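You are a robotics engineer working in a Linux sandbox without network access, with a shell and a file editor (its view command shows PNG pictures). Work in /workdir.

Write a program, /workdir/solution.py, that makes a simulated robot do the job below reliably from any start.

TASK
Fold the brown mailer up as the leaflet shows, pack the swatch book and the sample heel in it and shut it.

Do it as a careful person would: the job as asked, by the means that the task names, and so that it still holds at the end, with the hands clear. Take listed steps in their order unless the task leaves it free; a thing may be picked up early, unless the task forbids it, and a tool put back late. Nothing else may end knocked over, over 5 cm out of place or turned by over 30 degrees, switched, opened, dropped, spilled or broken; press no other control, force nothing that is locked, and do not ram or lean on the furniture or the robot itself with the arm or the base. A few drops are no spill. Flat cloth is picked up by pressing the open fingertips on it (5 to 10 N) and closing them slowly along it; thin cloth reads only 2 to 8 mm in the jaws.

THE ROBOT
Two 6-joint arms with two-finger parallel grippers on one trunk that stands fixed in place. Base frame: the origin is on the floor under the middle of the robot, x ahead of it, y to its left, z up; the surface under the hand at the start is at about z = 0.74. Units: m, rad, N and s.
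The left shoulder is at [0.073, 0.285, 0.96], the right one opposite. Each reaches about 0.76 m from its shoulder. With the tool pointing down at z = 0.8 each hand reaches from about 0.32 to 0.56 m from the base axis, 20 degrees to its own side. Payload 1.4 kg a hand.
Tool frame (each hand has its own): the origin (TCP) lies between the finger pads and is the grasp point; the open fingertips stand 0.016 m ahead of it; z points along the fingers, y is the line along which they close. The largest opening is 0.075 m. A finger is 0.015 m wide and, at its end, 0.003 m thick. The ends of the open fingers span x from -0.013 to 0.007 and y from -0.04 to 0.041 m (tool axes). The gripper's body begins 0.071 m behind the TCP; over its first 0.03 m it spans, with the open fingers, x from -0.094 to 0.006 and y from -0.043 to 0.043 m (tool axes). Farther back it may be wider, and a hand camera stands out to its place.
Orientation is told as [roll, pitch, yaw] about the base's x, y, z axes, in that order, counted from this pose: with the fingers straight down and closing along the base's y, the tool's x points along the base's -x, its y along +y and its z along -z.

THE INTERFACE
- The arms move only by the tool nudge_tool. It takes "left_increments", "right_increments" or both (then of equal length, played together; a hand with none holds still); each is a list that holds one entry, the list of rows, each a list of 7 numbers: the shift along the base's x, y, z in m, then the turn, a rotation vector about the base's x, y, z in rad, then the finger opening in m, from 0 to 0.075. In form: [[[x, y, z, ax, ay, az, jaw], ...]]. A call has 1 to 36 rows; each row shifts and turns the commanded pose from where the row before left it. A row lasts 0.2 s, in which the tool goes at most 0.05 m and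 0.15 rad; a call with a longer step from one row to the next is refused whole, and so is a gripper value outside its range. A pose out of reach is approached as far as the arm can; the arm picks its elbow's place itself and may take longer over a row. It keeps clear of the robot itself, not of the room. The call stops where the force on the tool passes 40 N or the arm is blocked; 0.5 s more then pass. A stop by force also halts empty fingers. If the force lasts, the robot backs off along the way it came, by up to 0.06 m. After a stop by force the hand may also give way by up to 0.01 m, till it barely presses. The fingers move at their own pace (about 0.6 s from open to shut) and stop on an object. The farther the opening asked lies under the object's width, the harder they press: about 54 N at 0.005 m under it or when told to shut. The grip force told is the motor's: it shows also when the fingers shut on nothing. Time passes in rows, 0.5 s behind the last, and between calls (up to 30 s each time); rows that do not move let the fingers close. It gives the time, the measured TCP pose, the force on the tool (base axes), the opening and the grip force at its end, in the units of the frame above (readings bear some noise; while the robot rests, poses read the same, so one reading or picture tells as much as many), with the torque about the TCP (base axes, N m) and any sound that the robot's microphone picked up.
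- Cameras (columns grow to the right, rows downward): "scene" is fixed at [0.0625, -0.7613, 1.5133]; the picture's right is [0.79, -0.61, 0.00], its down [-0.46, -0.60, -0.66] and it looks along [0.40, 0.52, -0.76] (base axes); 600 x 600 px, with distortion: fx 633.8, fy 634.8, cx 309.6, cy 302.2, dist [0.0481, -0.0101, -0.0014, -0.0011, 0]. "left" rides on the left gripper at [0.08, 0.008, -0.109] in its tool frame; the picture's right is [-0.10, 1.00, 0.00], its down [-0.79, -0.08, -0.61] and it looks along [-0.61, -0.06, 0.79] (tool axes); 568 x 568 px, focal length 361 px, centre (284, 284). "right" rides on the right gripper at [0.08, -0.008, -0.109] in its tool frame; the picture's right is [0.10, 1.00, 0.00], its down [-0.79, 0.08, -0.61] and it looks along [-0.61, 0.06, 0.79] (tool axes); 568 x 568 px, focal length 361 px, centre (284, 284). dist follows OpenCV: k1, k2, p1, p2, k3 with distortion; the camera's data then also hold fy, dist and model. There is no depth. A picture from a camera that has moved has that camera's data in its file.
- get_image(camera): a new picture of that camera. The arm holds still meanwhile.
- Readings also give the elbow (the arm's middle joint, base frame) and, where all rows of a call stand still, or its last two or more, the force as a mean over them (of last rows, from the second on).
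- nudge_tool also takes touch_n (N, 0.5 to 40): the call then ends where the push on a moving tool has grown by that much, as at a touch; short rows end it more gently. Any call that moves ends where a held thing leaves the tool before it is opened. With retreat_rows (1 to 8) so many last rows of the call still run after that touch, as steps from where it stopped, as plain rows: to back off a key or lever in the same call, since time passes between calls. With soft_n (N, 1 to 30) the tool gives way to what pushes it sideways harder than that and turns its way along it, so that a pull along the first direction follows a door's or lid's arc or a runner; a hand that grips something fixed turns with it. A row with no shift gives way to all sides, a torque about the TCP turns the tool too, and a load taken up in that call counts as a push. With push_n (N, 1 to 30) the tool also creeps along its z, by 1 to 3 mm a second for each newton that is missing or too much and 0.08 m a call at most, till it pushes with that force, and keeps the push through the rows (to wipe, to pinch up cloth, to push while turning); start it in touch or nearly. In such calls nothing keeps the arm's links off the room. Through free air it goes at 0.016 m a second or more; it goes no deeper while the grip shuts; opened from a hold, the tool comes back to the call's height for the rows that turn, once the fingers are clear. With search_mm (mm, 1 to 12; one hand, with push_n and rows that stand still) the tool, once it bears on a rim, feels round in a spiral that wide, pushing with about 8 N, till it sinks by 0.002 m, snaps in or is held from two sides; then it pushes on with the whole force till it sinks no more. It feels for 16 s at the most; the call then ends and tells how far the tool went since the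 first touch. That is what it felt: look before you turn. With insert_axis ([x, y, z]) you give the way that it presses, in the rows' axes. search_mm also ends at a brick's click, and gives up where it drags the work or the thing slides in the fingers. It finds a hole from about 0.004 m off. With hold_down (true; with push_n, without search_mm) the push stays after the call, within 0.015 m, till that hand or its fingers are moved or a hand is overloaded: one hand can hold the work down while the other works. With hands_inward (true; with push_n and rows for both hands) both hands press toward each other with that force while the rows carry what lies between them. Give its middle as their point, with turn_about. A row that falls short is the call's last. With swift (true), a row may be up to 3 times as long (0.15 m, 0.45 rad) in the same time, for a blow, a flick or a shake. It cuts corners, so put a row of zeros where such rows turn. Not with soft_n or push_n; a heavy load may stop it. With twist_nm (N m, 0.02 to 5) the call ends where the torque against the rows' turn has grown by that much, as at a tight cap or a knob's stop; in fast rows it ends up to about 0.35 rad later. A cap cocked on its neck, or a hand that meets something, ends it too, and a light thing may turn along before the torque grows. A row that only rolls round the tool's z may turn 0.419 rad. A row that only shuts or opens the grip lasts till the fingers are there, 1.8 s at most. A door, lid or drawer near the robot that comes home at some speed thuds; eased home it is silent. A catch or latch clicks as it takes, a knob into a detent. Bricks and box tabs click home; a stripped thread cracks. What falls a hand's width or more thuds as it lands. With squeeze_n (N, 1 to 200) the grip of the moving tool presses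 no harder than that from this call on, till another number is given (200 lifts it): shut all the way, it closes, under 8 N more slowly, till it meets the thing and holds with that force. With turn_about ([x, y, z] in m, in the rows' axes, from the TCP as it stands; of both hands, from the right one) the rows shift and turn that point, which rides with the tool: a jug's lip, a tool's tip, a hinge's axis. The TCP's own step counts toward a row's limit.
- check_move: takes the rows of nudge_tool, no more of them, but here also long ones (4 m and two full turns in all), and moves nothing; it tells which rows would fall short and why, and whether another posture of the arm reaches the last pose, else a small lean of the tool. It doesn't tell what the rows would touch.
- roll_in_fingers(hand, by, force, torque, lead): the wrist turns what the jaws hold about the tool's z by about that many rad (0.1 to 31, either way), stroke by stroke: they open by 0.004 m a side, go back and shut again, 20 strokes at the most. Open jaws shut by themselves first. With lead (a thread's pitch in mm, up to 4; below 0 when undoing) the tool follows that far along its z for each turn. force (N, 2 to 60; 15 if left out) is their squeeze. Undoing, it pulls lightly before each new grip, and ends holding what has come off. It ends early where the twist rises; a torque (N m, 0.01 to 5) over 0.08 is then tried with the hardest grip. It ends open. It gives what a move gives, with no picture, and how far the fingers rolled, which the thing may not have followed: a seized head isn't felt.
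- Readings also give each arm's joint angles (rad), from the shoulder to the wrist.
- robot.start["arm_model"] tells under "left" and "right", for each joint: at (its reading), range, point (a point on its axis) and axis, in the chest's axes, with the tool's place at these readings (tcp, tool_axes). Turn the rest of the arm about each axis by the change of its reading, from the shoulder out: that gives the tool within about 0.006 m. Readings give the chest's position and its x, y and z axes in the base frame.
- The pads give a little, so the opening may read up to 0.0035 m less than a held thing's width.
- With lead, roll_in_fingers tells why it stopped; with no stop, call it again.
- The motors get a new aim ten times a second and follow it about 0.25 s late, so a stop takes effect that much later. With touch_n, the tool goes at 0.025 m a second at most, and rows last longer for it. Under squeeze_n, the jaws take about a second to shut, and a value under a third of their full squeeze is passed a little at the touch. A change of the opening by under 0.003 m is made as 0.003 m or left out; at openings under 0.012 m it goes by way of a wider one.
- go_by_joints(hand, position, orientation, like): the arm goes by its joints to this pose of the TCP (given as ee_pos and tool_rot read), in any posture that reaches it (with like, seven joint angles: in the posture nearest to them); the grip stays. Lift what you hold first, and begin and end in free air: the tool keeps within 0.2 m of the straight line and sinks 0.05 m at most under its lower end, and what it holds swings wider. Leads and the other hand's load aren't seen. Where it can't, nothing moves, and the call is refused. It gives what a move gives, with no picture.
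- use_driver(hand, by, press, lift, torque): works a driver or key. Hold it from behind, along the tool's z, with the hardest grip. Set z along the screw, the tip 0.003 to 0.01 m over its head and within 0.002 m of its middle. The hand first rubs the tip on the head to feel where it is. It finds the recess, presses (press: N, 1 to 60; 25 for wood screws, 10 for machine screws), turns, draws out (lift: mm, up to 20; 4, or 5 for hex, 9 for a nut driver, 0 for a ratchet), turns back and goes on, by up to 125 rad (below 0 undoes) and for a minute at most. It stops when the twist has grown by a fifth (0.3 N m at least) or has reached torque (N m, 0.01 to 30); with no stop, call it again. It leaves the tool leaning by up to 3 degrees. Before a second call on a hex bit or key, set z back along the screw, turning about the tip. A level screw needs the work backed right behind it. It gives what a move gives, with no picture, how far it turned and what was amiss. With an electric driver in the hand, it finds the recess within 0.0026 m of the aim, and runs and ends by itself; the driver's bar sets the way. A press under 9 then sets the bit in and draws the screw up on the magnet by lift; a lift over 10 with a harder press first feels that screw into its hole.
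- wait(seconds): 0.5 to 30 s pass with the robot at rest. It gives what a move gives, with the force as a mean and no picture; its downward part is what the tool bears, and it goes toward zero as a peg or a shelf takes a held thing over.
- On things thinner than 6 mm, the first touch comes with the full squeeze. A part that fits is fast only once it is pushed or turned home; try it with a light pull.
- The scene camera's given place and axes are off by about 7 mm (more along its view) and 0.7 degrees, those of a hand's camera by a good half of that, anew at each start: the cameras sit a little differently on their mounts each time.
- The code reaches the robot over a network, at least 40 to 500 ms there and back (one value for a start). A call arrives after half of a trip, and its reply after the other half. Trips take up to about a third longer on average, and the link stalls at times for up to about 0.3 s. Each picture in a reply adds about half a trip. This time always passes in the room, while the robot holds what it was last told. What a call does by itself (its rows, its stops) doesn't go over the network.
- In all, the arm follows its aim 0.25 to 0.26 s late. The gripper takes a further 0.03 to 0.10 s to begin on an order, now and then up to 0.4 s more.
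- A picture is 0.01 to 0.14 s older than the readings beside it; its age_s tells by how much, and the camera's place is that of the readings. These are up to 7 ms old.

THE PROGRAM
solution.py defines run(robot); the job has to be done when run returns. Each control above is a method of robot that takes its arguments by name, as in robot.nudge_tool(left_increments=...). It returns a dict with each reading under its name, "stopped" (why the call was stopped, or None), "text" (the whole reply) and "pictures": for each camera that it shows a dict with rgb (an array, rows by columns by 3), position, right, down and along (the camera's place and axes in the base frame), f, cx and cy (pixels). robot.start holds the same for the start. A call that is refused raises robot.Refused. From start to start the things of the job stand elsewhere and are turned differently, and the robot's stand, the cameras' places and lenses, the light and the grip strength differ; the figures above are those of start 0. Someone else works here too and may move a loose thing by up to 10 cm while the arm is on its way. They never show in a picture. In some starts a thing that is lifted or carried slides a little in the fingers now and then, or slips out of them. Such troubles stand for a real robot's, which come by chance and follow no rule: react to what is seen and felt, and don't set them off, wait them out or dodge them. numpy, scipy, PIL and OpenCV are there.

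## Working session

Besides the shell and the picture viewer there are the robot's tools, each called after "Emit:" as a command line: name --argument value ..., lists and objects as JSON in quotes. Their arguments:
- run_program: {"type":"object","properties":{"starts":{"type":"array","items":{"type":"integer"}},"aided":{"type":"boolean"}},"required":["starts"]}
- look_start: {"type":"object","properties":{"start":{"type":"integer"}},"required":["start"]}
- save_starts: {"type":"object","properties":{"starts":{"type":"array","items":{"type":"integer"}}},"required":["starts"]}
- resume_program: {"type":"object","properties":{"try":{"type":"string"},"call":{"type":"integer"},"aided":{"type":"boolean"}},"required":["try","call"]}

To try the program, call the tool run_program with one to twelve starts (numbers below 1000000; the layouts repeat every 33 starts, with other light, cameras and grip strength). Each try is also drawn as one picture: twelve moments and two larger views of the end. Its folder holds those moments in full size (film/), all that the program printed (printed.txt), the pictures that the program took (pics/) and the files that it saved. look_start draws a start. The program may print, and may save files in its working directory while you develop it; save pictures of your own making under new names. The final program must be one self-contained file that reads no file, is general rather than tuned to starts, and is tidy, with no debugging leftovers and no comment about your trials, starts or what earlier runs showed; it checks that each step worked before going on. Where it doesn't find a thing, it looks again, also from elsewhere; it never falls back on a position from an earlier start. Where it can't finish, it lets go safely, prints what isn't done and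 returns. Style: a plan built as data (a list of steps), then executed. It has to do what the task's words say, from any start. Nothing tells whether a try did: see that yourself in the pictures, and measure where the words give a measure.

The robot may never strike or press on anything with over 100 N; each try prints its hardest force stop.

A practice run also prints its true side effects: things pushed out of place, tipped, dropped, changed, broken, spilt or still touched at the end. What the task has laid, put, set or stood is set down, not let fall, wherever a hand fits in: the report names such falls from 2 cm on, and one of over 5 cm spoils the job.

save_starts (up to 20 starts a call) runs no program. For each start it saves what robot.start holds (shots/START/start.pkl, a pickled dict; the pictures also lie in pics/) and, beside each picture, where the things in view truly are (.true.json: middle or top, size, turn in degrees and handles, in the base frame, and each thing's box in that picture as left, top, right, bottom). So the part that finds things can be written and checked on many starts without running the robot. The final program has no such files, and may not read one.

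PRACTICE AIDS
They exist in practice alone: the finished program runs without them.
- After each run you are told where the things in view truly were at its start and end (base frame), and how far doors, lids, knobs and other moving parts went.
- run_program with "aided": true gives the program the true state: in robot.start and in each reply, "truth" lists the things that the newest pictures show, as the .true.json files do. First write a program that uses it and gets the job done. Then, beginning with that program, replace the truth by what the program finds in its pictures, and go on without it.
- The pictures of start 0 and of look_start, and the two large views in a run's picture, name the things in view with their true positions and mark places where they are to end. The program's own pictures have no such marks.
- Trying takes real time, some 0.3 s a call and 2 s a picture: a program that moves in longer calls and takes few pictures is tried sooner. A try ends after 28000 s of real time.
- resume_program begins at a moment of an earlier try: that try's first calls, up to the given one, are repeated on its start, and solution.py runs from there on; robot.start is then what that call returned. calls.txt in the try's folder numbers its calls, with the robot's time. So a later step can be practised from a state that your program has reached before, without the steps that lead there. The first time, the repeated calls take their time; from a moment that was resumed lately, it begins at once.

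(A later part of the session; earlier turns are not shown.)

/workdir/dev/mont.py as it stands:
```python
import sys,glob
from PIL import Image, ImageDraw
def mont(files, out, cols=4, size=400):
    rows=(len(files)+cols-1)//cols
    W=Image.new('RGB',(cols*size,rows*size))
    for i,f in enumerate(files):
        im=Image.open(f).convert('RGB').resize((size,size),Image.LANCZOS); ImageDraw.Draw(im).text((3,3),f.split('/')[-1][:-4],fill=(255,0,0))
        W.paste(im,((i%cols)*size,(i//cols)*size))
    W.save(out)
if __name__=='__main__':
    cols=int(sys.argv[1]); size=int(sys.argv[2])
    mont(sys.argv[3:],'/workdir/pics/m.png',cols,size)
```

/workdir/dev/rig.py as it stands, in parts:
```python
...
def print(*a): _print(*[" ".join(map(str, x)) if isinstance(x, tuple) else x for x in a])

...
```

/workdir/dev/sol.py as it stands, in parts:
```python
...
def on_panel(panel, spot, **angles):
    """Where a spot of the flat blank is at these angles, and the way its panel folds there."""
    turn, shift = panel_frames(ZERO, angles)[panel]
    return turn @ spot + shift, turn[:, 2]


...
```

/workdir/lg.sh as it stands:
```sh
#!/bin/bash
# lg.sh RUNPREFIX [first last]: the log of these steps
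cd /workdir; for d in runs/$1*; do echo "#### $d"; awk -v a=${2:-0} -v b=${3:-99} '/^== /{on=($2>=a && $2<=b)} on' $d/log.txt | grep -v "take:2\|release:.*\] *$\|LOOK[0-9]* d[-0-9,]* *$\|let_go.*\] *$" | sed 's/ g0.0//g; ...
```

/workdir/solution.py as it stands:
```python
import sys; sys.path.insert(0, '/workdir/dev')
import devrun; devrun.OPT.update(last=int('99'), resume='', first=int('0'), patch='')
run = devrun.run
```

Emit:
run_program --starts '[1,5,14,20,3,30]' --aided true

```text
start 1: the program ran to its end; ended at 979 s after 481 calls; force stops 2, the hardest at 40 N; side effects: none; picture: runs/093_start1/film.png
truly, at the start (base frame, m): brown mailer middle [0.374, -0.162, 0.741], turned -80.0 degrees; swatch book middle [0.37, 0.207, 0.748], turned 177.0 degrees; brown mailer inside top [0.378, -0.162, 0.743], turned -80.0 degrees; sample heel middle [0.433, -0.519, 0.748], turned -16.0 degrees; brown mailer right inner wall middle [0.409, -0.364, 0.741], turned to 0.0 degrees (shut 90.0, open 0.0); brown mailer right wall top middle [0.403, -0.33, 0.741], turned to 0.0 degrees (shut 90.0, open 0.0); brown mailer right front ear middle [0.303, -0.305, 0.741], turned to -0.0 degrees (shut 90.0, open 0.0); brown mailer right outer wall middle [0.397, -0.295, 0.741], turned to 0.0 degrees (shut 90.0, open 0.0); brown mailer right back ear middle [0.489, -0.273, 0.741], turned to 0.0 degrees (shut 90.0, open 0.0); brown mailer front wall middle [0.281, -0.178, 0.741], turned to 0.0 degrees (shut 90.0, open 0.0); brown mailer back wall middle [0.469, -0.146, 0.741], turned to -0.0 degrees (shut 90.0, open 0.0); brown mailer right lid wing middle [0.582, -0.244, 0.741], turned to 0.0 degrees (shut 90.0, open 0.0); brown mailer lid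 middle [0.561, -0.131, 0.741], turned to 0.0 degrees (shut 90.0, open 0.0); brown mailer left front ear middle [0.26, -0.051, 0.741], turned to -0.0 degrees (shut 90.0, open 0.0); brown mailer left outer wall middle [0.352, -0.029, 0.741], turned to 0.0 degrees (shut 90.0, open 0.0); brown mailer left inner wall middle [0.34, 0.039, 0.741], turned to 0.0 degrees (shut 90.0, open 0.0)
truly, at the end (base frame, m): brown mailer middle [0.476, -0.004, 0.741], turned -92.0 degrees; swatch book middle [0.482, 0.029, 0.751], turned 176.0 degrees; brown mailer inside top [0.48, -0.005, 0.743], turned -92.0 degrees; sample heel middle [0.472, -0.035, 0.751], turned -3.0 degrees; brown mailer right lid wing middle [0.526, -0.122, 0.868], turned to 5.5 degrees (shut 90.0, open 0.0); brown mailer left lid wing middle [0.535, 0.109, 0.868], turned to 1.2 degrees (shut 90.0, open 0.0); brown mailer right wall top middle [0.473, -0.105, 0.804], turned to 91.2 degrees (shut 90.0, open 0.0); brown mailer left wall top middle [0.479, 0.096, 0.805], turned to 89.9 degrees (shut 90.0, open 0.0); brown mailer tuck flap middle [0.499, -0.005, 0.941], turned to 55.0 degrees (shut 90.0, open 0.0); brown mailer right outer wall middle [0.473, -0.108, 0.773], turned to 89.6 degrees (shut 90.0, open 0.0); brown mailer left inner wall middle [0.479, 0.092, 0.773], turned to 89.4 degrees (shut 90.0, open 0.0); brown mailer left back ear middle [0.514, 0.094, 0.771], turned to 89.6 degrees (shut 90.0, open 0.0); brown mailer lid middle [0.532, -0.006, 0.867], turned to 6.2 degrees (shut 90.0, open 0.0); brown mailer front wall middle [0.412, -0.002, 0.773], turned to 89.2 degrees (shut 90.0, open 0.0); brown mailer back wall middle [0.54, -0.006, 0.773], turned to 90.8 degrees (shut 90.0, open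 0.0); orange t-shirt middle [0.682, 0.343, 0.783], its own corners (two of the hem, then the upper outer ends) [[0.675, 0.437, 0.744], [0.702, 0.333, 0.742], [0.553, 0.423, 0.752], [0.742, 0.412, 0.741]], the middle of its top edge [0.651, 0.233, 0.744], 12% lying open
truly, parts that move: brown mailer right inner wall turns from 90 (shut) to 0 (open) degrees: 0 at the start, 0 to 111.7 on the way, 88.1 at the end; brown mailer right wall top turns from 90 (shut) to 0 (open) degrees: 0 at the start, 0 to 98.1 on the way, 91.2 at the end; brown mailer right front ear turns from 90 (shut) to 0 (open) degrees: -0 at the start, -7.1 to 157.5 on the way, 89.6 at the end; brown mailer right outer wall turns from 90 (shut) to 0 (open) degrees: 0 at the start, 0 to 90.5 on the way, 89.6 at the end; brown mailer right back ear turns from 90 (shut) to 0 (open) degrees: 0 at the start, -70.5 to 159.5 on the way, 89.6 at the end; brown mailer front wall turns from 90 (shut) to 0 (open) degrees: 0 at the start, 0 to 138.2 on the way, 89.2 at the end; brown mailer back wall turns from 90 (shut) to 0 (open) degrees: -0 at the start, -0.4 to 159.7 on the way, 90.8 at the end; brown mailer right lid wing turns from 90 (shut) to 0 (open) degrees: 0 at the start, -41.8 to 39.7 on the way, 5.5 at the end
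  STOP stopped in row 9 (right hand): the force on the tool passed its limit at 40 N (the readings are from after the stop); the commanded pose is now the measured one
  TROUBLE stopped in row 9 (right hand): the force on the tool passed its limit at 40 N (the readings are from after the stop); the commanded pose is now the measured one
  STOP stopped in row 5 (right hand): the held thing left the tool; the commanded pose is now the measured one
  STOP stopped in row 12 (left hand): the force on the tool passed its limit at 40 N (the readings are from after the stop); the commanded pose is now the measured one
FAILED 23 fold the right lid wing it didn't come out right
END #481 back=91 flap=55 front=89 lbe=90 lfe=90 li=89 lo=90 lt=90 lid=6 rbe=90 rfe=90 ri=88 ro=90 rt=91 rw=6

start 5: the program ran to its end; ended at 1034 s after 500 calls; force stops 0; side effects: none; picture: runs/093_start5/film.png
truly, at the start (base frame, m): brown mailer middle [0.395, -0.087, 0.741], turned -88.0 degrees; swatch book middle [0.324, 0.266, 0.748], turned 124.0 degrees; brown mailer inside top [0.399, -0.087, 0.743], turned -88.0 degrees; sample heel middle [0.369, -0.461, 0.748], turned 30.0 degrees; brown mailer left front ear middle [0.297, 0.039, 0.741], turned to -0.0 degrees (shut 90.0, open 0.0); brown mailer left wall top middle [0.39, 0.083, 0.741], turned to 0.0 degrees (shut 90.0, open 0.0); brown mailer left outer wall middle [0.391, 0.048, 0.741], turned to 0.0 degrees (shut 90.0, open 0.0); brown mailer left inner wall middle [0.389, 0.117, 0.741], turned to 0.0 degrees (shut 90.0, open 0.0); brown mailer right front ear middle [0.305, -0.218, 0.741], turned to -0.0 degrees (shut 90.0, open 0.0); brown mailer left back ear middle [0.485, 0.045, 0.741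], turned to 0.0 degrees (shut 90.0, open 0.0); brown mailer right outer wall middle [0.4, -0.222, 0.741], turned to 0.0 degrees (shut 90.0, open 0.0); brown mailer right wall top middle [0.401, -0.257, 0.741], turned to 0.0 degrees (shut 90.0, open 0.0); brown mailer right inner wall middle [0.402, -0.291, 0.741], turned to 0.0 degrees (shut 90.0, open 0.0); brown mailer front wall middle [0.3, -0.09, 0.741], turned to 0.0 degrees (shut 90.0, open 0.0); brown mailer right back ear middle [0.494, -0.212, 0.741], turned to 0.0 degrees (shut 90.0, open 0.0); brown mailer back wall middle [0.491, -0.084, 0.741], turned to -0.0 degrees (shut 90.0, open 0.0)
truly, at the end (base frame, m): brown mailer middle [0.473, 0.001, 0.741], turned -89.0 degrees; swatch book middle [0.474, 0.041, 0.751], turned -178.0 degrees; brown mailer inside top [0.477, 0.001, 0.743], turned -89.0 degrees; sample heel middle [0.47, -0.028, 0.751], turned 94.0 degrees; brown mailer left lid wing middle [0.525, 0.118, 0.868], turned to 0.9 degrees (shut 90.0, open 0.0); brown mailer right lid wing middle [0.525, -0.113, 0.867], turned to 11.7 degrees (shut 90.0, open 0.0); brown mailer left wall top middle [0.471, 0.101, 0.805], turned to 89.8 degrees (shut 90.0, open 0.0); brown mailer right wall top middle [0.476, -0.099, 0.805], turned to 90.0 degrees (shut 90.0, open 0.0); brown mailer tuck flap middle [0.494, 0.002, 0.941], turned to 53.1 degrees (shut 90.0, open 0.0); brown mailer left outer wall middle [0.471, 0.105, 0.773], turned to 89.6 degrees (shut 90.0, open 0.0); brown mailer right outer wall middle [0.476, -0.102, 0.773], turned to 89.6 degrees (shut 90.0, open 0.0); brown mailer left inner wall middle [0.471, 0.098, 0.774], turned to 89.5 degrees (shut 90.0, open 0.0); brown mailer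 right inner wall middle [0.476, -0.095, 0.773], turned to 89.3 degrees (shut 90.0, open 0.0); brown mailer right back ear middle [0.51, -0.098, 0.771], turned to 89.6 degrees (shut 90.0, open 0.0); brown mailer lid middle [0.528, 0.002, 0.866], turned to 7.4 degrees (shut 90.0, open 0.0); brown mailer front wall middle [0.409, 0.0, 0.773], turned to 89.7 degrees (shut 90.0, open 0.0)
truly, parts that move: brown mailer left front ear turns from 90 (shut) to 0 (open) degrees: -0 at the start, -2.7 to 161.5 on the way, 89.5 at the end; brown mailer left wall top turns from 90 (shut) to 0 (open) degrees: 0 at the start, -0.2 to 98.8 on the way, 89.8 at the end; brown mailer left outer wall turns from 90 (shut) to 0 (open) degrees: 0 at the start, 0 to 90.5 on the way, 89.6 at the end; brown mailer left inner wall turns from 90 (shut) to 0 (open) degrees: 0 at the start, 0 to 107.6 on the way, 89.5 at the end; brown mailer right front ear turns from 90 (shut) to 0 (open) degrees: -0 at the start, -2.7 to 162.1 on the way, 89.6 at the end; brown mailer left back ear turns from 90 (shut) to 0 (open) degrees: 0 at the start, -63.4 to 148 on the way, 89.6 at the end; brown mailer right outer wall turns from 90 (shut) to 0 (open) degrees: 0 at the start, 0 to 90.4 on the way, 89.6 at the end; brown mailer right wall top turns from 90 (shut) to 0 (open) degrees: 0 at the start, 0 to 98.7 on the way, 90 at the end
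  TROUBLE something holds a hand back
  STOP stopped in row 1 (left hand): the held thing left the tool; the commanded pose is now the measured one
  STOP stopped in row 1 (right hand): the held thing left the tool; the commanded pose is now the measured one
FAILED 24 fold the left lid wing it didn't come out right
END #500 back=91 flap=53 front=90 lbe=90 lfe=90 li=90 lo=90 lt=90 lid=7 rbe=90 rfe=90 ri=89 ro=90 rt=90 rw=12

start 14: the program ran to its end; ended at 182 s after 105 calls; force stops 0; side effects: none; picture: runs/093_start14/film.png
truly, at the start (base frame, m): brown mailer middle [0.399, 0.0, 0.741], turned -50.0 degrees; swatch book middle [0.244, 0.287, 0.748], turned -24.0 degrees; brown mailer inside top [0.403, 0.003, 0.743], turned -50.0 degrees; sample heel middle [0.654, -0.276, 0.748], turned 49.0 degrees; brown mailer left wall top middle [0.29, 0.13, 0.741], turned to 0.0 degrees (shut 90.0, open 0.0); brown mailer left inner wall middle [0.268, 0.156, 0.741], turned to 0.0 degrees (shut 90.0, open 0.0); brown mailer left outer wall middle [0.312, 0.104, 0.741], turned to 0.0 degrees (shut 90.0, open 0.0); brown mailer left back ear middle [0.389, 0.159, 0.741], turned to 0.0 degrees (shut 90.0, open 0.0); brown mailer left front ear middle [0.245, 0.038, 0.741], turned to -0.0 degrees (shut 90.0, open 0.0); brown mailer left lid wing middle [0.471, 0.212, 0.741], turned to 0.0 degrees (shut 90.0, open 0.0); brown mailer back wall middle [0.473, 0.062, 0.741], turned to -0.0 degrees (shut 90.0, open 0.0); brown mailer front wall middle [0.327, -0.061, 0.741], turned to 0.0 degrees (shut 90.0, open 0.0); brown mailer lid middle [0.544, 0.123, 0.741], turned to 0.0 degrees (shut 90.0, open 0.0); brown mailer right outer wall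 middle [0.486, -0.103, 0.741], turned to 0.0 degrees (shut 90.0, open 0.0); brown mailer right back ear middle [0.554, -0.037, 0.741], turned to 0.0 degrees (shut 90.0, open 0.0); brown mailer tuck flap middle [0.613, 0.181, 0.741], turned to -0.0 degrees (shut 90.0, open 0.0)
truly, at the end (base frame, m): brown mailer middle [0.399, 0.0, 0.741], turned -50.0 degrees; swatch book middle [0.424, 0.403, 0.748], turned 20.0 degrees; brown mailer inside top [0.403, 0.003, 0.743], turned -50.0 degrees; sample heel middle [0.652, -0.282, 0.748], turned 50.0 degrees; brown mailer right front ear middle [0.41, -0.159, 0.741], turned to -0.0 degrees (shut 90.0, open 0.0); brown mailer left back ear middle [0.389, 0.159, 0.741], turned to 0.0 degrees (shut 90.0, open 0.0); brown mailer left lid wing middle [0.471, 0.212, 0.741], turned to 0.0 degrees (shut 90.0, open 0.0); brown mailer left inner wall middle [0.268, 0.156, 0.741], turned to 0.0 degrees (shut 90.0, open 0.0); brown mailer left wall top middle [0.29, 0.13, 0.741], turned to 0.0 degrees (shut 90.0, open 0.0); brown mailer left outer wall middle [0.312, 0.104, 0.741], turned to 0.0 degrees (shut 90.0, open 0.0); brown mailer right wall top middle [0.509, -0.129, 0.741], turned to 0.0 degrees (shut 90.0, open 0.0); brown mailer right outer wall middle [0.486, -0.103, 0.741], turned to 0.0 degrees (shut 90.0, open 0.0); brown mailer right inner wall middle [0.531, -0.156, 0.741], turned to 0.0 degrees (shut 90.0, open 0.0); brown mailer front wall middle [0.327, -0.061, 0.741], turned to 0.0 degrees (shut 90.0, open 0.0); brown mailer back wall middle [0.473, 0.062, 0.741], turned to -0.0 degrees (shut 90.0, open 0.0); brown mailer lid middle [0.544, 0.123, 0.741], turned to 0.0 degrees (shut 90.0, open 0.0)
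truly, parts that move: brown mailer left wall top turns from 90 (shut) to 0 (open) degrees: 0 at the start, 0 to 0 on the way, 0 at the end; brown mailer left inner wall turns from 90 (shut) to 0 (open) degrees: 0 at the start, 0 to 0 on the way, 0 at the end; brown mailer left outer wall turns from 90 (shut) to 0 (open) degrees: 0 at the start, 0 to 0 on the way, 0 at the end; brown mailer left back ear turns from 90 (shut) to 0 (open) degrees: 0 at the start, 0 to 0 on the way, 0 at the end; brown mailer left front ear turns from 90 (shut) to 0 (open) degrees: -0 at the start, -0 to -0 on the way, -0 at the end; brown mailer left lid wing turns from 90 (shut) to 0 (open) degrees: 0 at the start, 0 to 0 on the way, 0 at the end; brown mailer back wall turns from 90 (shut) to 0 (open) degrees: -0 at the start, -0 to -0 on the way, -0 at the end; brown mailer front wall turns from 90 (shut) to 0 (open) degrees: 0 at the start, 0 to 0 on the way, 0 at the end
  STOP None short by 0.018 m and 0.07 rad; no clear posture reaches the last pose from here; it does with the tool turned by [-0.07, 0.244, -0.035] rad about the base axe
  TROUBLE the sample heel isn't in the fingers
  TROUBLE the sample heel isn't in the fingers
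  TROUBLE the sample heel isn't in the fingers
FAILED 2 set the sample heel aside the sample heel isn't in the fingers
END #105

start 20: the program ran to its end; ended at 804 s after 415 calls; force stops 0; side effects: none; picture: runs/093_start20/film.png
truly, at the start (base frame, m): brown mailer middle [0.456, -0.014, 0.741], turned -166.0 degrees; swatch book middle [0.465, 0.207, 0.748], turned 3.0 degrees; brown mailer inside top [0.457, -0.018, 0.743], turned -166.0 degrees; sample heel middle [0.422, -0.449, 0.748], turned -11.0 degrees; brown mailer right lid wing middle [0.389, -0.227, 0.741], turned to 0.0 degrees (shut 90.0, open 0.0); brown mailer right back ear middle [0.353, -0.137, 0.741], turned to 0.0 degrees (shut 90.0, open 0.0); brown mailer right front ear middle [0.308, 0.046, 0.741], turned to -0.0 degrees (shut 90.0, open 0.0); brown mailer right wall top middle [0.291, -0.055, 0.741], turned to 0.0 degrees (shut 90.0, open 0.0); brown mailer right outer wall middle [0.325, -0.047, 0.741], turned to -0.0 degrees (shut 90.0, open 0.0); brown mailer right inner wall middle [0.258, -0.063, 0.741], turned to 0.0 degrees (shut 90.0, open 0.0); brown mailer lid middle [0.501, -0.198, 0.741], turned to 0.0 degrees (shut 90.0, open 0.0); brown mailer back wall middle [0.479, -0.107, 0.741], turned to -0.0 degrees (shut 90.0, open 0.0); brown mailer tuck flap middle [0.523, -0.286, 0.741], turned to -0.0 degrees (shut 90.0, open 0.0); brown mailer front wall middle [0.433, 0.078, 0.741], turned to 0.0 degrees (shut 90.0, open 0.0); brown mailer left lid wing middle [0.614, -0.172, 0.741], turned to 0.0 degrees (shut 90.0, open 0.0); brown mailer left back ear middle [0.603, -0.075, 0.741], turned to 0.0 degrees (shut 90.0, open 0.0)
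truly, at the end (base frame, m): brown mailer middle [0.473, -0.004, 0.741], turned -90.0 degrees; swatch book middle [0.426, 0.374, 0.748], turned 20.0 degrees; brown mailer inside top [0.477, -0.004, 0.743], turned -90.0 degrees; sample heel middle [0.422, -0.449, 0.748], turned -11.0 degrees; brown mailer right lid wing middle [0.542, -0.12, 0.868], turned to -5.9 degrees (shut 90.0, open 0.0); brown mailer left lid wing middle [0.539, 0.111, 0.868], turned to 1.3 degrees (shut 90.0, open 0.0); brown mailer right wall top middle [0.473, -0.105, 0.804], turned to 91.0 degrees (shut 90.0, open 0.0); brown mailer left wall top middle [0.473, 0.096, 0.805], turned to 89.2 degrees (shut 90.0, open 0.0); brown mailer right outer wall middle [0.473, -0.108, 0.773], turned to 89.6 degrees (shut 90.0, open 0.0); brown mailer right inner wall middle [0.473, -0.101, 0.773], turned to 88.3 degrees (shut 90.0, open 0.0); brown mailer left inner wall middle [0.473, 0.092, 0.774], turned to 90.1 degrees (shut 90.0, open 0.0); brown mailer tuck flap middle [0.542, -0.004, 0.957], turned to 0.2 degrees (shut 90.0, open 0.0); brown mailer left back ear middle [0.509, 0.096, 0.772], turned to 89.6 degrees (shut 90.0, open 0.0); brown mailer lid middle [0.54, -0.004, 0.867], turned to -0.7 degrees (shut 90.0, open 0.0); brown mailer front wall middle [0.409, -0.004, 0.773], turned to 89.9 degrees (shut 90.0, open 0.0); brown mailer back wall middle [0.538, -0.004, 0.773], turned to 89.3 degrees (shut 90.0, open 0.0)
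truly, parts that move: brown mailer right lid wing turns from 90 (shut) to 0 (open) degrees: 0 at the start, -31.5 to 53.9 on the way, -5.9 at the end; brown mailer right back ear turns from 90 (shut) to 0 (open) degrees: 0 at the start, -68.6 to 153 on the way, 89.6 at the end; brown mailer right front ear turns from 90 (shut) to 0 (open) degrees: -0 at the start, -3.7 to 160 on the way, 89.6 at the end; brown mailer right wall top turns from 90 (shut) to 0 (open) degrees: 0 at the start, 0 to 98.4 on the way, 91 at the end; brown mailer right outer wall turns from 90 (shut) to 0 (open) degrees: -0 at the start, -0 to 90.5 on the way, 89.6 at the end; brown mailer right inner wall turns from 90 (shut) to 0 (open) degrees: 0 at the start, 0 to 108.9 on the way, 88.3 at the end; brown mailer lid turns from 90 (shut) to 0 (open) degrees: 0 at the start, -8.6 to 9.4 on the way, -0.7 at the end; brown mailer back wall turns from 90 (shut) to 0 (open) degrees: -0 at the start, -0.4 to 159.2 on the way, 89.3 at the end
  TROUBLE the sample heel is nowhere to be seen
  TROUBLE the sample heel is nowhere to be seen
  TROUBLE the sample heel is nowhere to be seen
FAILED 20 pack the sample heel the sample heel is nowhere to be seen
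END #415 back=89 front=90 lbe=90 lfe=90 li=90 lo=90 lt=89 rbe=90 rfe=90 ri=88 ro=90 rt=91 rw=-6

start 3: the program ran to its end; ended at 944 s after 467 calls; force stops 0; side effects: none; picture: runs/093_start3/film.png
truly, at the start (base frame, m): brown mailer middle [0.474, -0.089, 0.741], turned -140.0 degrees; swatch book middle [0.393, 0.251, 0.748], turned 42.0 degrees; brown mailer inside top [0.476, -0.092, 0.743], turned -140.0 degrees; sample heel middle [0.45, -0.433, 0.748], turned -14.0 degrees; brown mailer right wall top middle [0.343, -0.198, 0.741], turned to 0.0 degrees (shut 90.0, open 0.0); brown mailer right inner wall middle [0.317, -0.22, 0.741], turned to 0.0 degrees (shut 90.0, open 0.0); brown mailer right outer wall middle [0.37, -0.176, 0.741], turned to 0.0 degrees (shut 90.0, open 0.0); brown mailer right front ear middle [0.315, -0.1, 0.741], turned to -0.0 degrees (shut 90.0, open 0.0); brown mailer front wall middle [0.413, -0.016, 0.741], turned to 0.0 degrees (shut 90.0, open 0.0); brown mailer right back ear middle [0.436, -0.244, 0.741], turned to 0.0 degrees (shut 90.0, open 0.0); brown mailer right lid wing middle [0.507, -0.31, 0.741], turned to 0.0 degrees (shut 90.0, open 0.0); brown mailer back wall middle [0.535, -0.163, 0.741], turned to -0.0 degrees (shut 90.0, open 0.0); brown mailer left front ear middle [0.512, 0.065, 0.741], turned to -0.0 degrees (shut 90.0, open 0.0); brown mailer lid middle [0.595, -0.235, 0.741], turned to 0.0 degrees (shut 90.0, open 0.0); brown mailer left outer wall middle [0.577, -0.003, 0.741], turned to 0.0 degrees (shut 90.0, open 0.0); brown mailer left wall top middle [0.604, 0.02, 0.741], turned to 0.0 degrees (shut 90.0, open 0.0)
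truly, at the end (base frame, m): brown mailer middle [0.458, -0.001, 0.741], turned -91.0 degrees; swatch book middle [0.46, 0.033, 0.751], turned -3.0 degrees; brown mailer inside top [0.462, -0.001, 0.743], turned -91.0 degrees; sample heel middle [0.457, -0.032, 0.751], turned -1.0 degrees; brown mailer right lid wing middle [0.508, -0.117, 0.867], turned to 4.9 degrees (shut 90.0, open 0.0); brown mailer left lid wing middle [0.514, 0.114, 0.868], turned to 1.2 degrees (shut 90.0, open 0.0); brown mailer right wall top middle [0.456, -0.101, 0.805], turned to 90.0 degrees (shut 90.0, open 0.0); brown mailer left wall top middle [0.459, 0.099, 0.805], turned to 90.2 degrees (shut 90.0, open 0.0); brown mailer tuck flap middle [0.479, -0.001, 0.941], turned to 55.7 degrees (shut 90.0, open 0.0); brown mailer right outer wall middle [0.456, -0.104, 0.773], turned to 89.6 degrees (shut 90.0, open 0.0); brown mailer left outer wall middle [0.459, 0.103, 0.773], turned to 89.6 degrees (shut 90.0, open 0.0); brown mailer right inner wall middle [0.456, -0.097, 0.773], turned to 89.4 degrees (shut 90.0, open 0.0); brown mailer left inner wall middle [0.459, 0.096, 0.773], turned to 89.1 degrees (shut 90.0, open 0.0); brown mailer left back ear middle [0.494, 0.099, 0.771], turned to 89.6 degrees (shut 90.0, open 0.0); brown mailer lid middle [0.512, -0.002, 0.866], turned to 6.7 degrees (shut 90.0, open 0.0); brown mailer front wall middle [0.393, 0.0, 0.773], turned to 89.3 degrees (shut 90.0, open 0.0)
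truly, parts that move: brown mailer right wall top turns from 90 (shut) to 0 (open) degrees: 0 at the start, 0 to 98.6 on the way, 90 at the end; brown mailer right inner wall turns from 90 (shut) to 0 (open) degrees: 0 at the start, 0 to 109 on the way, 89.4 at the end; brown mailer right outer wall turns from 90 (shut) to 0 (open) degrees: 0 at the start, 0 to 90.4 on the way, 89.6 at the end; brown mailer right front ear turns from 90 (shut) to 0 (open) degrees: -0 at the start, -4.5 to 152.5 on the way, 89.6 at the end; brown mailer front wall turns from 90 (shut) to 0 (open) degrees: 0 at the start, 0 to 136.9 on the way, 89.3 at the end; brown mailer right back ear turns from 90 (shut) to 0 (open) degrees: 0 at the start, -65.8 to 155.9 on the way, 89.6 at the end; brown mailer right lid wing turns from 90 (shut) to 0 (open) degrees: 0 at the start, -40.1 to 59.8 on the way, 4.9 at the end; brown mailer back wall turns from 90 (shut) to 0 (open) degrees: -0 at the start, -0.4 to 158.4 on the way, 90.8 at the end
FAILED 23 fold the right lid wing it didn't come out right
END #467 back=91 flap=56 front=89 lbe=90 lfe=90 li=89 lo=90 lt=90 lid=7 rbe=90 rfe=90 ri=89 ro=90 rt=90 rw=5

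start 30: the program ran to its end; ended at 1081 s after 546 calls; force stops 0; side effects: none; picture: runs/093_start30/film.png
truly, at the start (base frame, m): brown mailer middle [0.359, -0.229, 0.741], turned -122.0 degrees; swatch book middle [0.412, 0.152, 0.748], turned 141.0 degrees; brown mailer inside top [0.362, -0.232, 0.743], turned -122.0 degrees; sample heel middle [0.351, -0.558, 0.748], turned 10.0 degrees; brown mailer left front ear middle [0.347, -0.071, 0.741], turned to -0.0 degrees (shut 90.0, open 0.0); brown mailer left wall top middle [0.449, -0.085, 0.741], turned to 0.0 degrees (shut 90.0, open 0.0); brown mailer front wall middle [0.278, -0.179, 0.741], turned to 0.0 degrees (shut 90.0, open 0.0); brown mailer left outer wall middle [0.43, -0.115, 0.741], turned to 0.0 degrees (shut 90.0, open 0.0); brown mailer left inner wall middle [0.467, -0.056, 0.741], turned to 0.0 degrees (shut 90.0, open 0.0); brown mailer right inner wall middle [0.251, -0.403, 0.741], turned to 0.0 degrees (shut 90.0, open 0.0); brown mailer right wall top middle [0.269, -0.374, 0.741], turned to 0.0 degrees (shut 90.0, open 0.0); brown mailer left back ear middle [0.507, -0.17, 0.741], turned to 0.0 degrees (shut 90.0, open 0.0); brown mailer right outer wall middle [0.288, -0.344, 0.741], turned to 0.0 degrees (shut 90.0, open 0.0); brown mailer right back ear middle [0.371, -0.388, 0.741], turned to 0.0 degrees (shut 90.0, open 0.0); brown mailer right front ear middle [0.211, -0.289, 0.741], turned to -0.0 degrees (shut 90.0, open 0.0); brown mailer back wall middle [0.44, -0.28, 0.741], turned to -0.0 degrees (shut 90.0, open 0.0)
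truly, at the end (base frame, m): brown mailer middle [0.471, -0.006, 0.741], turned -93.0 degrees; swatch book middle [0.469, 0.026, 0.751], turned 176.0 degrees; brown mailer inside top [0.475, -0.006, 0.743], turned -93.0 degrees; sample heel middle [0.467, -0.036, 0.751], turned 88.0 degrees; brown mailer right lid wing middle [0.52, -0.124, 0.868], turned to 2.6 degrees (shut 90.0, open 0.0); brown mailer left lid wing middle [0.533, 0.106, 0.868], turned to 1.1 degrees (shut 90.0, open 0.0); brown mailer right wall top middle [0.465, -0.106, 0.804], turned to 90.8 degrees (shut 90.0, open 0.0); brown mailer left wall top middle [0.476, 0.094, 0.805], turned to 89.9 degrees (shut 90.0, open 0.0); brown mailer tuck flap middle [0.497, -0.007, 0.942], turned to 54.9 degrees (shut 90.0, open 0.0); brown mailer right outer wall middle [0.465, -0.109, 0.773], turned to 89.6 degrees (shut 90.0, open 0.0); brown mailer right inner wall middle [0.465, -0.102, 0.773], turned to 88.5 degrees (shut 90.0, open 0.0); brown mailer left outer wall middle [0.476, 0.097, 0.773], turned to 89.6 degrees (shut 90.0, open 0.0); brown mailer left inner wall middle [0.476, 0.09, 0.773], turned to 89.4 degrees (shut 90.0, open 0.0); brown mailer left back ear middle [0.511, 0.092, 0.771], turned to 89.6 degrees (shut 90.0, open 0.0); brown mailer lid middle [0.527, -0.009, 0.867], turned to 5.0 degrees (shut 90.0, open 0.0); brown mailer front wall middle [0.406, -0.002, 0.773], turned to 89.2 degrees (shut 90.0, open 0.0)
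truly, parts that move: brown mailer left front ear turns from 90 (shut) to 0 (open) degrees: -0 at the start, -4.2 to 159.2 on the way, 89.5 at the end; brown mailer left wall top turns from 90 (shut) to 0 (open) degrees: 0 at the start, -0.2 to 98.4 on the way, 89.9 at the end; brown mailer front wall turns from 90 (shut) to 0 (open) degrees: 0 at the start, 0 to 136.7 on the way, 89.2 at the end; brown mailer left outer wall turns from 90 (shut) to 0 (open) degrees: 0 at the start, 0 to 90.5 on the way, 89.6 at the end; brown mailer left inner wall turns from 90 (shut) to 0 (open) degrees: 0 at the start, 0 to 109.3 on the way, 89.4 at the end; brown mailer right inner wall turns from 90 (shut) to 0 (open) degrees: 0 at the start, 0 to 103.8 on the way, 88.5 at the end; brown mailer right wall top turns from 90 (shut) to 0 (open) degrees: 0 at the start, 0 to 98.7 on the way, 90.8 at the end; brown mailer left back ear turns from 90 (shut) to 0 (open) degrees: 0 at the start, -19.3 to 150.3 on the way, 89.6 at the end
  TROUBLE the views of the blank don't agree
  TROUBLE something holds a hand back
FAILED 23 fold the right lid wing it didn't come out right
END #546 back=91 flap=55 front=89 lbe=90 lfe=90 li=89 lo=90 lt=90 lid=5 rbe=90 rfe=90 ri=88 ro=90 rt=91 rw=3
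```

```bash
cd /workdir; ls -l --time-style=full-iso runs/093*/log.txt runs/093*/solution.py | awk '{print $7, $9}'
```

```text
23:50:43.746042105 runs/093_start1/log.txt
23:28:26.718984925 runs/093_start1/solution.py
23:30:19.920111353 runs/093_start14/log.txt
23:28:19.014868175 runs/093_start14/solution.py
23:44:03.818025236 runs/093_start20/log.txt
23:28:19.246812381 runs/093_start20/solution.py
23:48:45.496861232 runs/093_start3/log.txt
23:28:25.297781899 runs/093_start3/solution.py
23:58:09.346060899 runs/093_start30/log.txt
23:28:18.324250061 runs/093_start30/solution.py
23:53:36.091919442 runs/093_start5/log.txt
23:28:17.151731162 runs/093_start5/solution.py
```

```bash
cd /workdir; sed -i "s|s/ \[lr\]\\\\\[-6\[0-9\],\[45\]\[0-9\].*g2.\[0-9\]\\\\\]//'|s/\\\\(\\\\]\\\\) [lr]\\\\[-[67][0-9],[45][0-9][^]]*g2\\\\.[0-9]\\\\]/\\\\1/'|" lg.sh; tail -1 lg.sh | tail -c 200; ./lg.sh 093_start3 20 23 | head -52
```

```text
 *$\|LOOK[0-9]* d[-0-9,]* *$\|let_go.*\] *$" | sed 's/ g0.0//g; s/(the readings.*//; s/; the commanded pose.*//; s/roll_side_wall/roll/; s/\(\]\) [lr]\[-[67][0-9],[45][0-9][^]]*g2\.[0-9]\]/\1/'; done
#### runs/093_start3
== 20 pack the sample heel (#355, 727 s)
 #365 pick_up:9 r[-22,427,57 e4,-2,5 g74.9] 
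 #367 pick_up:14 r[-28,436,11 e4,-1,4 g74.9] 
 #368 pick_up:15 r[-28,436,9 e3,-1,2 g52.6] 
 #369 pick_up:16 r[-34,433,17 e-3,-4,-5 g52.6] heel=444,-430,756,-14,1
 #370 pack:9 r[-48,239,20 e-3,-1,-2 g52.6] heel=424,-239,759,2,1
 #372 LOOK45 d5,-2,0 rbe=96(90) 
 #373 pack:11 r[-1,30,84 e-1,0,2 g52.6] heel=459,-29,821,2,1
 #374 pack:13 r[1,28,38 e1,-2,3 g52.6] heel=462,-28,775,2,1
 #375 pack:14 r[1,28,15 e1,-2,6 g52.6] heel=463,-29,752,2,1
 #376 open_a_little:2 r[2,28,15 e2,-2,6 g62.8] 
 #377 pack:16 r[-28,31,109 e2,1,-3 g62.8] 
== 21 pack the swatch book (#386, 779 s)
 #392 pick_up:9 l[-73,404,54 e0,1,2 g74.9] 
 #394 pick_up:14 l[-75,404,8 e-1,1,1 g74.9] 
 #395 pick_up:15 l[-76,403,7 e-2,1,0 g43.7] book=388,401,749,20,0
 #396 pick_up:16 l[-81,402,17 e-7,-1,-5 g43.7] book=383,399,759,20,1
 #397 pack:9 l[-50,240,21 e-5,0,-1 g43.7] book=415,239,763,0,0
 #399 LOOK46 d6,-2,0 rbe=96(90) 
 #400 pack:11 l[-4,38,79 e-4,1,-3 g43.7] book=462,35,820,0,1
 #401 pack:13 l[-3,37,35 e-3,0,0 g43.7] book=463,35,776,0,1
 #402 pack:14 l[-3,38,11 e-3,1,2 g43.7] book=464,36,752,0,0
 #403 open_a_little:2 l[-2,37,11 e-2,0,2 g53.4] 
 #404 pack:16 l[-34,40,107 e-4,3,-5 g53.4] 
== 22 fold the tuck flap (#413, 822 s)
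 #416 LOOK47 d6,-2,0 rbe=96(90) 
 #417 take:3 l[-72,55,43 e-4,1,0 g55.0] 
 #418 take:4 l[-71,56,43 e-4,2,0 g2.7] book=463,35,756,-1,4 heel=463,-30,756,0,4 TILT4
 #419 take:6 l[-70,57,43 e-2,1,0 g2.7] @460,1,0 book=462,34,752,-1,0 heel=461,-30,752,0,0
 #420 take:7 l[-71,62,40 e-4,6,-4 g2.7] Fl-1,2,22=22 
 #422 LOOK48 d7,-2,0 rbe=96(90) 
 #424 fold_flap:8 r[67,65,210 e3,1,-1 g55.4] 
 #425 fold_flap:9 r[67,64,209 e3,0,-1 g2.0] 
 #426 fold_flap:10 r[65,65,189 e0,1,3 g2.0] lid=-7 flap=101
 #427 fold_flap:11 r[48,65,201 e2,1,1 g2.0] lid=-0 flap=60
 #428 fold_flap:12 r[46,64,200 e0,0,-1 g30.0] flap=57
 #429 fold_flap:13 r[22,146,218 e4,-1,0 g30.0] 
 #432 LOOK49 d6,0,0 flap=58(57) rbe=96(90) 
== 23 fold the right lid wing (#432, 855 s)
 #434 LOOK50 d6,0,0 rbe=96(90) 
 #436 fold_wing:7 r[94,131,129 e2,1,5] 
 #437 fold_wing:8 r[61,67,137 e22,8,12 r1,-5,2] rw=21 back=91 lid=9 TILT2
 #438 wait 6  TILT2
 #439 fold_wing:10 r[3,184,165 e1,-1,-4] rw=5 lid=5 @458,0,-1 heel=458,-31,751,-1,0
 #442 LOOK51 d6,-1,0 rbe=96(90) rw=6(5) 
 #444 LOOK52 d6,-1,0 rbe=96(90) 
 #446 fold_wing:7 r[84,138,129 e2,2,4] 
 #447 fold_wing:8 r[59,65,137 e20,5,13 r1,-5,2] rw=19 lid=12
 #448 wait 6 
 #449 fold_wing:10 r[4,184,166 e2,0,-3] rw=5 lid=6
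 #452 LOOK53 d6,0,0 rbe=96(90) rw=5(5) 
```

```bash
cd /workdir; grep -n -A22 "^def wing" dev/j2.py | cut -c1-200;  ./lg.sh 093_start5 23 23 | head -40
```

```text
9:def wing_key(r, ph, f=0, off=5, l=42, z=124, back=0):
10-    a = cs(ph) * W + sn(ph) * np.array([-1, 0, 0]); n = -sn(ph) * W + cs(ph) * np.array([-1, 0, 0]); o = [np.interp(ph, WING[:, 0], WING[:, i]) for i in (1, 2, 3)]
11-    return fing(r, np.array([65, 92, z]) + l * a - off * n - back * axes(*o)[0], o, f * n)
12-def straddle(r, lam, ph, fa=0, fb=0, oa=4, ob=4, out=0, a=25, b=30, s=28, w=52):
13-    (e, n), (e2, n2) = lidax(lam), lidax(lam + ph); d = axes(s, np.interp(lam, (0, 60), (0, 9)), 0)[0]
14-    A = HINGE + (124 - a) * e - oa * n; B = HINGE + 124 * e + b * e2 - ob * n2; dw = (B - A) @ d / -d[1] / 2
15-    A = A + (w - dw) * W - out * d; B = B + (w + dw) * W - out * d; x = np.cross(B - A, d); x = x * np.sign(x @ (n + n2))
16-    R = frame(r.M @ d, r.M @ x); c = r.W((A + B) / 2); jaw = min(0.075, np.linalg.norm(B - A) / 1000)
17-    return Key((*loadw(r.h, tcp(c, R), R, [(r.W(A), r.M @ (fa * n)), (r.W(B), r.M @ (fb * n2))]), jaw), (tcp(c, R), R, jaw))
18-def away(g, r): g.travel({r.h: [fing(r, (-40, 250, 170), (55, 25, 0))]}); park(g, r.h)
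19-def flap(g, r, rep):
20-    h = r.h; g.travel({h: [flap_key(r, 0, jaw=0.05, out=70)]}); g.move({h: [flap_key(r, 0, jaw=0.05)]}, v=0.02); g.move({h: [flap_key(r, 0, jaw=0.015), flap_key(r, 0)]}, hold=3); rep('pinch'); prin
21-    for A in ((15, 30, 45), (60, 75, 90)): g.move({h: [flap_key(r, p) for p in A]}, hold=2); rep(A[-1]); print(h.gap)
22-    g.move({h: [flap_key(r, 102, lam=-10)]}, hold=20); rep(102)
23-    g.move({h: [flap_key(r, 80), flap_key(r, 58)]}, hold=1); g.move({h: [flap_key(r, 58, jaw=0.03)]}, hold=2); g.move({h: [flap_key(r, 58, jaw=0.03, out=60)]}, hold=1); rep('rel'); g.expect(flap=55
24:def wing(g, r, rep, top=150):
25-    h = r.h; g.travel({h: [wing_key(r, 0, off=30, back=70)]}); g.move({h: [wing_key(r, 0, off=30)]}, v=0.02)
26-    for A in ((0, 15, 30, 45), (60, 80, 100), (125, top)): g.move({h: [wing_key(r, p, 3) for p in A]}, v=0.012, hold=1); rep(A[-1])
27-    wait(g, 6); rep('dwelt')
28-    g.move({h: [wing_key(r, 125), wing_key(r, 100), wing_key(r, 80, off=12), wing_key(r, 80, off=12, back=60)]}, v=0.02, hold=1); rep('rel'); g.expect(**{'wing' + h.name[0].upper(): 88})
29-def run(robot):
30-    g = Rig(robot); L, R = g.L, g.R; g.expect(front=90, back=90, fear=88, bear=88, outer=90, top=90, inner=90)
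31-    T = grip(g, L, 90, (0.467, 0)); g.pic('left'); g.pic('scene'); r = Side(g, R); rep = reporter(g, r); rep('held')
32-    flap(g, r, rep); g.travel({R: [flap_key(r, 40, jaw=0.01, out=120)]}); wing(g, r, rep); away(g, r); ungrip(g, T, 90); park(g, L); g.pic('left')
33-    T = grip(g, R, 90, (0.467, 0)); g.pic('right'); r = Side(g, L); rep = reporter(g, r); wing(g, r, rep); away(g, r); ungrip(g, T, 90); park(g, R); g.pic('right'); g.pic('left'); rep('end')
#### runs/093_start5
== 23 fold the right lid wing (#444, 895 s)
 #448 fold_wing:7 r[87,134,125 e-2,1,0] 
 #449 fold_wing:8 r[60,71,134 e21,12,10 r1,-5,3] front=91 back=91 rw=21 lid=9 book=481,35,754,179,3 heel=474,-33,754,91,3 TILT3
 #450 wait 6  TILT3
 #451 fold_wing:10 r[-4,184,163 e-2,0,-7] front=89 rw=12 lid=6 @478,-5,-2 book=480,33,752,178,0 heel=471,-34,752,90,0
 #454 LOOK52 d-10,1,1 rw=86(12) 
```

```bash
cd /workdir; grep -n "^WING" dev/j2.py; grep -n -A4 "^def axes\|^def fing" dev/*.py | cut -c1-220 | head -20; ls runs/067_start5/ runs/067_start5/film 2>/dev/null | head -30; grep -v "^ *##\|^ *!!" runs/067_start5/printed.txt | cut -c1-200 | sed -n '9,16p'
```

```text
8:WING = np.array([(-30, 30, 15, 0), (160, 30, 20, 0)])
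dev/g0.py:2:def axes(slope, yaw, roll):
dev/g0.py-3-    z = np.array([sn(yaw) * cs(slope), -cs(yaw) * cs(slope), -sn(slope)]); a = np.array([-cs(yaw), -sn(yaw), 0])
dev/g0.py-4-    b = np.array([-sn(yaw) * sn(slope), cs(yaw) * sn(slope), -cs(slope)])
dev/g0.py-5-    return z, a * cs(roll) + b * sn(roll)
dev/g0.py:6:def fing(S, tip, o, F=(0, 0, 0), jaw=0.0, finger=None):
dev/g0.py-7-    return S.pose(tip, *axes(*o), jaw, F, finger)
dev/g0.py-8-def ear_pt(k, th, ph, l=38, rho=17, off=5):
dev/g0.py-9-    """k=-1 front, +1 back: point outside the ear's face and the folding direction"""
dev/g0.py-10-    er = np.array([k * cs(th), 0, sn(th)]); n = np.array([-k * sn(th), 0, cs(th)]); w = np.array([0, 1., 0])
runs/067_start5/:
calls.txt
film.png
printed.txt
solution.py
state.pkl
rel [ 26 119 211] [0 0 0] bw89 fw90 rlw-21 tf57 465,-3,-1 #271
45 [ 35 125 125] [-1 -3  0] bw91 fw90 rlw42 tf54 465,-3,-1 #275
100 [ 21  89 124] [ 1 -3  0] bw91 fw90 rlw95 tf54 465,-3,-1 #276
150 [ 41  61 128] [ 3 -3 -1] bw88 fw90 l-5 rlw141 tf54 466,-2,0 #277
dwelt [ 41  61 128] [ 3 -3 -1] bw88 fw90 l-5 rlw141 tf54 466,-2,0 #278
rel [  7 161 150] [1 0 1] bw89 fw90 rlw83 tf54 466,-2,0 #279
45 [ 42 126 123] [-3 -2  0] bw90 fw91 llw38 l3 rlw83 tf53 464,3,2 #295
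100 [ 23  88 124] [ 0 -2  0] bw90 fw91 llw102 rlw83 tf53 464,2,2 #296
```

```bash
cd /workdir/dev; python3 - <<'EOT'
from sol import *
np.set_printoptions(precision=1, suppress=True)
for a in np.linspace(-20,150,9): print(a, *on_panel("left_wing", (187, 134, -3.5), back=90, left_wing=a))
EOT
cd ..; ./lg.sh 093_start5 24 24 | head -12; cat last.sh; ls runs/093_start3/film
```

```text
-20.0 [ 82.9 129.8 124.5] [-0.9  0.3  0. ]
1.25 [ 68.1 134.1 124.5] [-1. -0.  0.]
22.5 [ 52.8 132.8 124.5] [-0.9 -0.4  0. ]
43.75 [ 39.  126.  124.5] [-0.7 -0.7  0. ]
65.0 [ 28.6 114.6 124.5] [-0.4 -0.9  0. ]
86.25 [ 23.  100.3 124.5] [-0.1 -1.   0. ]
107.5 [ 23.   84.9 124.5] [ 0.3 -1.  -0. ]
128.75 [ 28.6  70.6 124.5] [ 0.6 -0.8 -0. ]
150.0 [ 39.   59.2 124.5] [ 0.9 -0.5 -0. ]
#### runs/093_start5
== 24 fold the left lid wing (#454, 922 s)
 #461 LOOK53 d-12,1,0 rw=86(12) 
 #462 take:3 r[-69,56,42 e-1,2,-2 g55.2] 
 #463 take:4 r[-69,57,42 e-1,3,-1 g2.6] book=479,36,756,-180,4 heel=472,-33,755,92,4 TILT4
 #464 take:6 r[-66,54,42 e0,3,-1 g2.6] @477,0,-1 book=479,39,752,-179,0 heel=473,-29,752,92,0
 #465 take:7 r[-70,58,36 e-4,6,-7 g2.6] 
 #467 LOOK54 d-11,0,0 rw=86(12) 
 #469 fold_wing:7 l[88,139,129 e3,4,4] 
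 #470 fold_wing:8 l[58,66,137 e19,7,12 r0,-5,1] front=91 lw=11 lid=16 TILT2
 #471 wait 6  TILT2
 #472 fold_wing:10 l[0,189,162 e0,3,-5] lw=-0 lid=6 @475,1,0 book=476,40,752,-178,0
#!/bin/bash
# montage of the pictures of the newest run: cols size [skip]
cd /workdir; d=$(ls -d runs/* | tail -1); python3 dev/mont.py ${1:-4} ${2:-400} $(ls $d/pics/*.png | tail -n +${3:-4})
00_0s.png
01_98s.png
02_202s.png
03_376s.png
04_447s.png
05_532s.png
06_631s.png
07_681s.png
08_752s.png
09_832s.png
10_882s.png
11_944s.png
```

```bash
cd /workdir; for s in 1 5 30; do ./lg.sh 093_start$s[^0-9] >/dev/null 2>&1; echo "### $s"; cat runs/093_start$s/log.txt | sed 's/ g0.0//g; s/(the readings.*//; s/; the commanded pose.*//' | grep -B4 -A3 "TROUBLE\|passed its limit" | cut -c1-170; done
```

```text
### 1
 #122 take:2 l[0,63,29 e0,1,1] 
 #123 take:3 l[-1,64,-1 e-1,2,-4] 
 #125 LOOK10 d-9,1,1  
 #126 reach_under_wing:2 Fl1,-1,22=22 
  STOP stopped in row 9 (right hand): the force on the tool passed its limit at 40 N 
 #127 reach_under_wing:3 r[201,145,8 e-2,15,5] @399,-12,-27
  TROUBLE stopped in row 9 (right hand): the force on the tool passed its limit at 40 N 
 #128 let_go:8 r[201,145,8 e0,0,0] 
 #129 let_go:8 r[201,145,8 e0,0,0] 
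 #130 let_go:8 r[175,197,40 e0,1,-7] 
--
 #354 roll_side_wall:30 r[38,97,21 e2,-2,9 g12.3] ri=107 rt=70
 #355 roll_side_wall:32 r[38,98,21 e2,-2,9 g8.8] ri=112 ro=90
 #356 roll_side_wall:33 r[34,99,15 e-2,-1,3 g8.6] Fr-7,2,22=22 
 #357 roll_side_wall:34 r[34,97,15 e-2,-2,3 g12.5] ri=108
  STOP stopped in row 12 (left hand): the force on the tool passed its limit at 40 N 
 #359 roll_side_wall:32 r[39,98,20 e3,-2,8 g8.4] ri=112
 #360 roll_side_wall:33 r[31,100,11 e-5,0,-1 g8.4] Fr-4,0,26=26 
 #361 roll_side_wall:34 r[32,99,11 e-4,0,-1 g12.5] Fl-2,-1,22=22 ri=108
### 5
== 16 roll the left side wall over (#259, 543 s)
 #261 LOOK33 d-13,0,0 lfe=89(95) lt=-5(3) li=18(11) rfe=88(96) 
 #263 roll_side_wall:24 l[-17,212,14 e-2,0,-1] lt=6 lo=4 li=14
 #264 roll_side_wall:25 l[1,133,82 e21,35,-9 g39.6 r4,0,8] Fr-1,3,24=23 lo=61 li=12 @480,-21,-6
  TROUBLE something holds a hand back
 #265 let_go:8 l[2,138,81 e1,5,-1 g39.8] 
 #266 let_go:8 l[-2,142,76 e-3,9,-6 g59.8] lt=4 lo=63 li=10 lbe=89
 #267 let_go:8 l[-41,175,115 e-1,-3,-1 g59.8] lo=32 li=12
### 30
== 0 find the mailer, the swatch book and the sample heel (#0, 0 s)
 #1 stand_aside:2 @359,-229,-32 book=412,152,748,141,0 heel=351,-558,748,10,0
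  TROUBLE the views of the blank don't agree
== 1 set the swatch book aside (#102, 170 s)
 #106 pick_up:9 l[-156,358,55 e3,0,3 g74.9] 
 #108 pick_up:14 l[-158,352,9 e2,-1,2 g74.9] 
--
 #327 LOOK35 d-10,5,1 back=82(82) li=20(15) 
 #329 LOOK36 d-9,5,1  
 #331 right_back_wall:6 l[108,106,84 e9,26,-11] front=91 back=77 lw=-1 @480,-10,-7 TILT3
 #332 right_back_wall:7 l[73,105,83 e7,25,-19 r3,0,3] back=92 lw=6 TILT4
  TROUBLE something holds a hand back
 #333 let_go:8 l[73,109,78 e0,4,-5] lw=3
 #334 let_go:8 l[73,109,78 e0,4,-5] 
 #335 let_go:8 l[59,160,115 e-2,-1,-8] front=89 back=85 lw=1 @478,-9,-5
```

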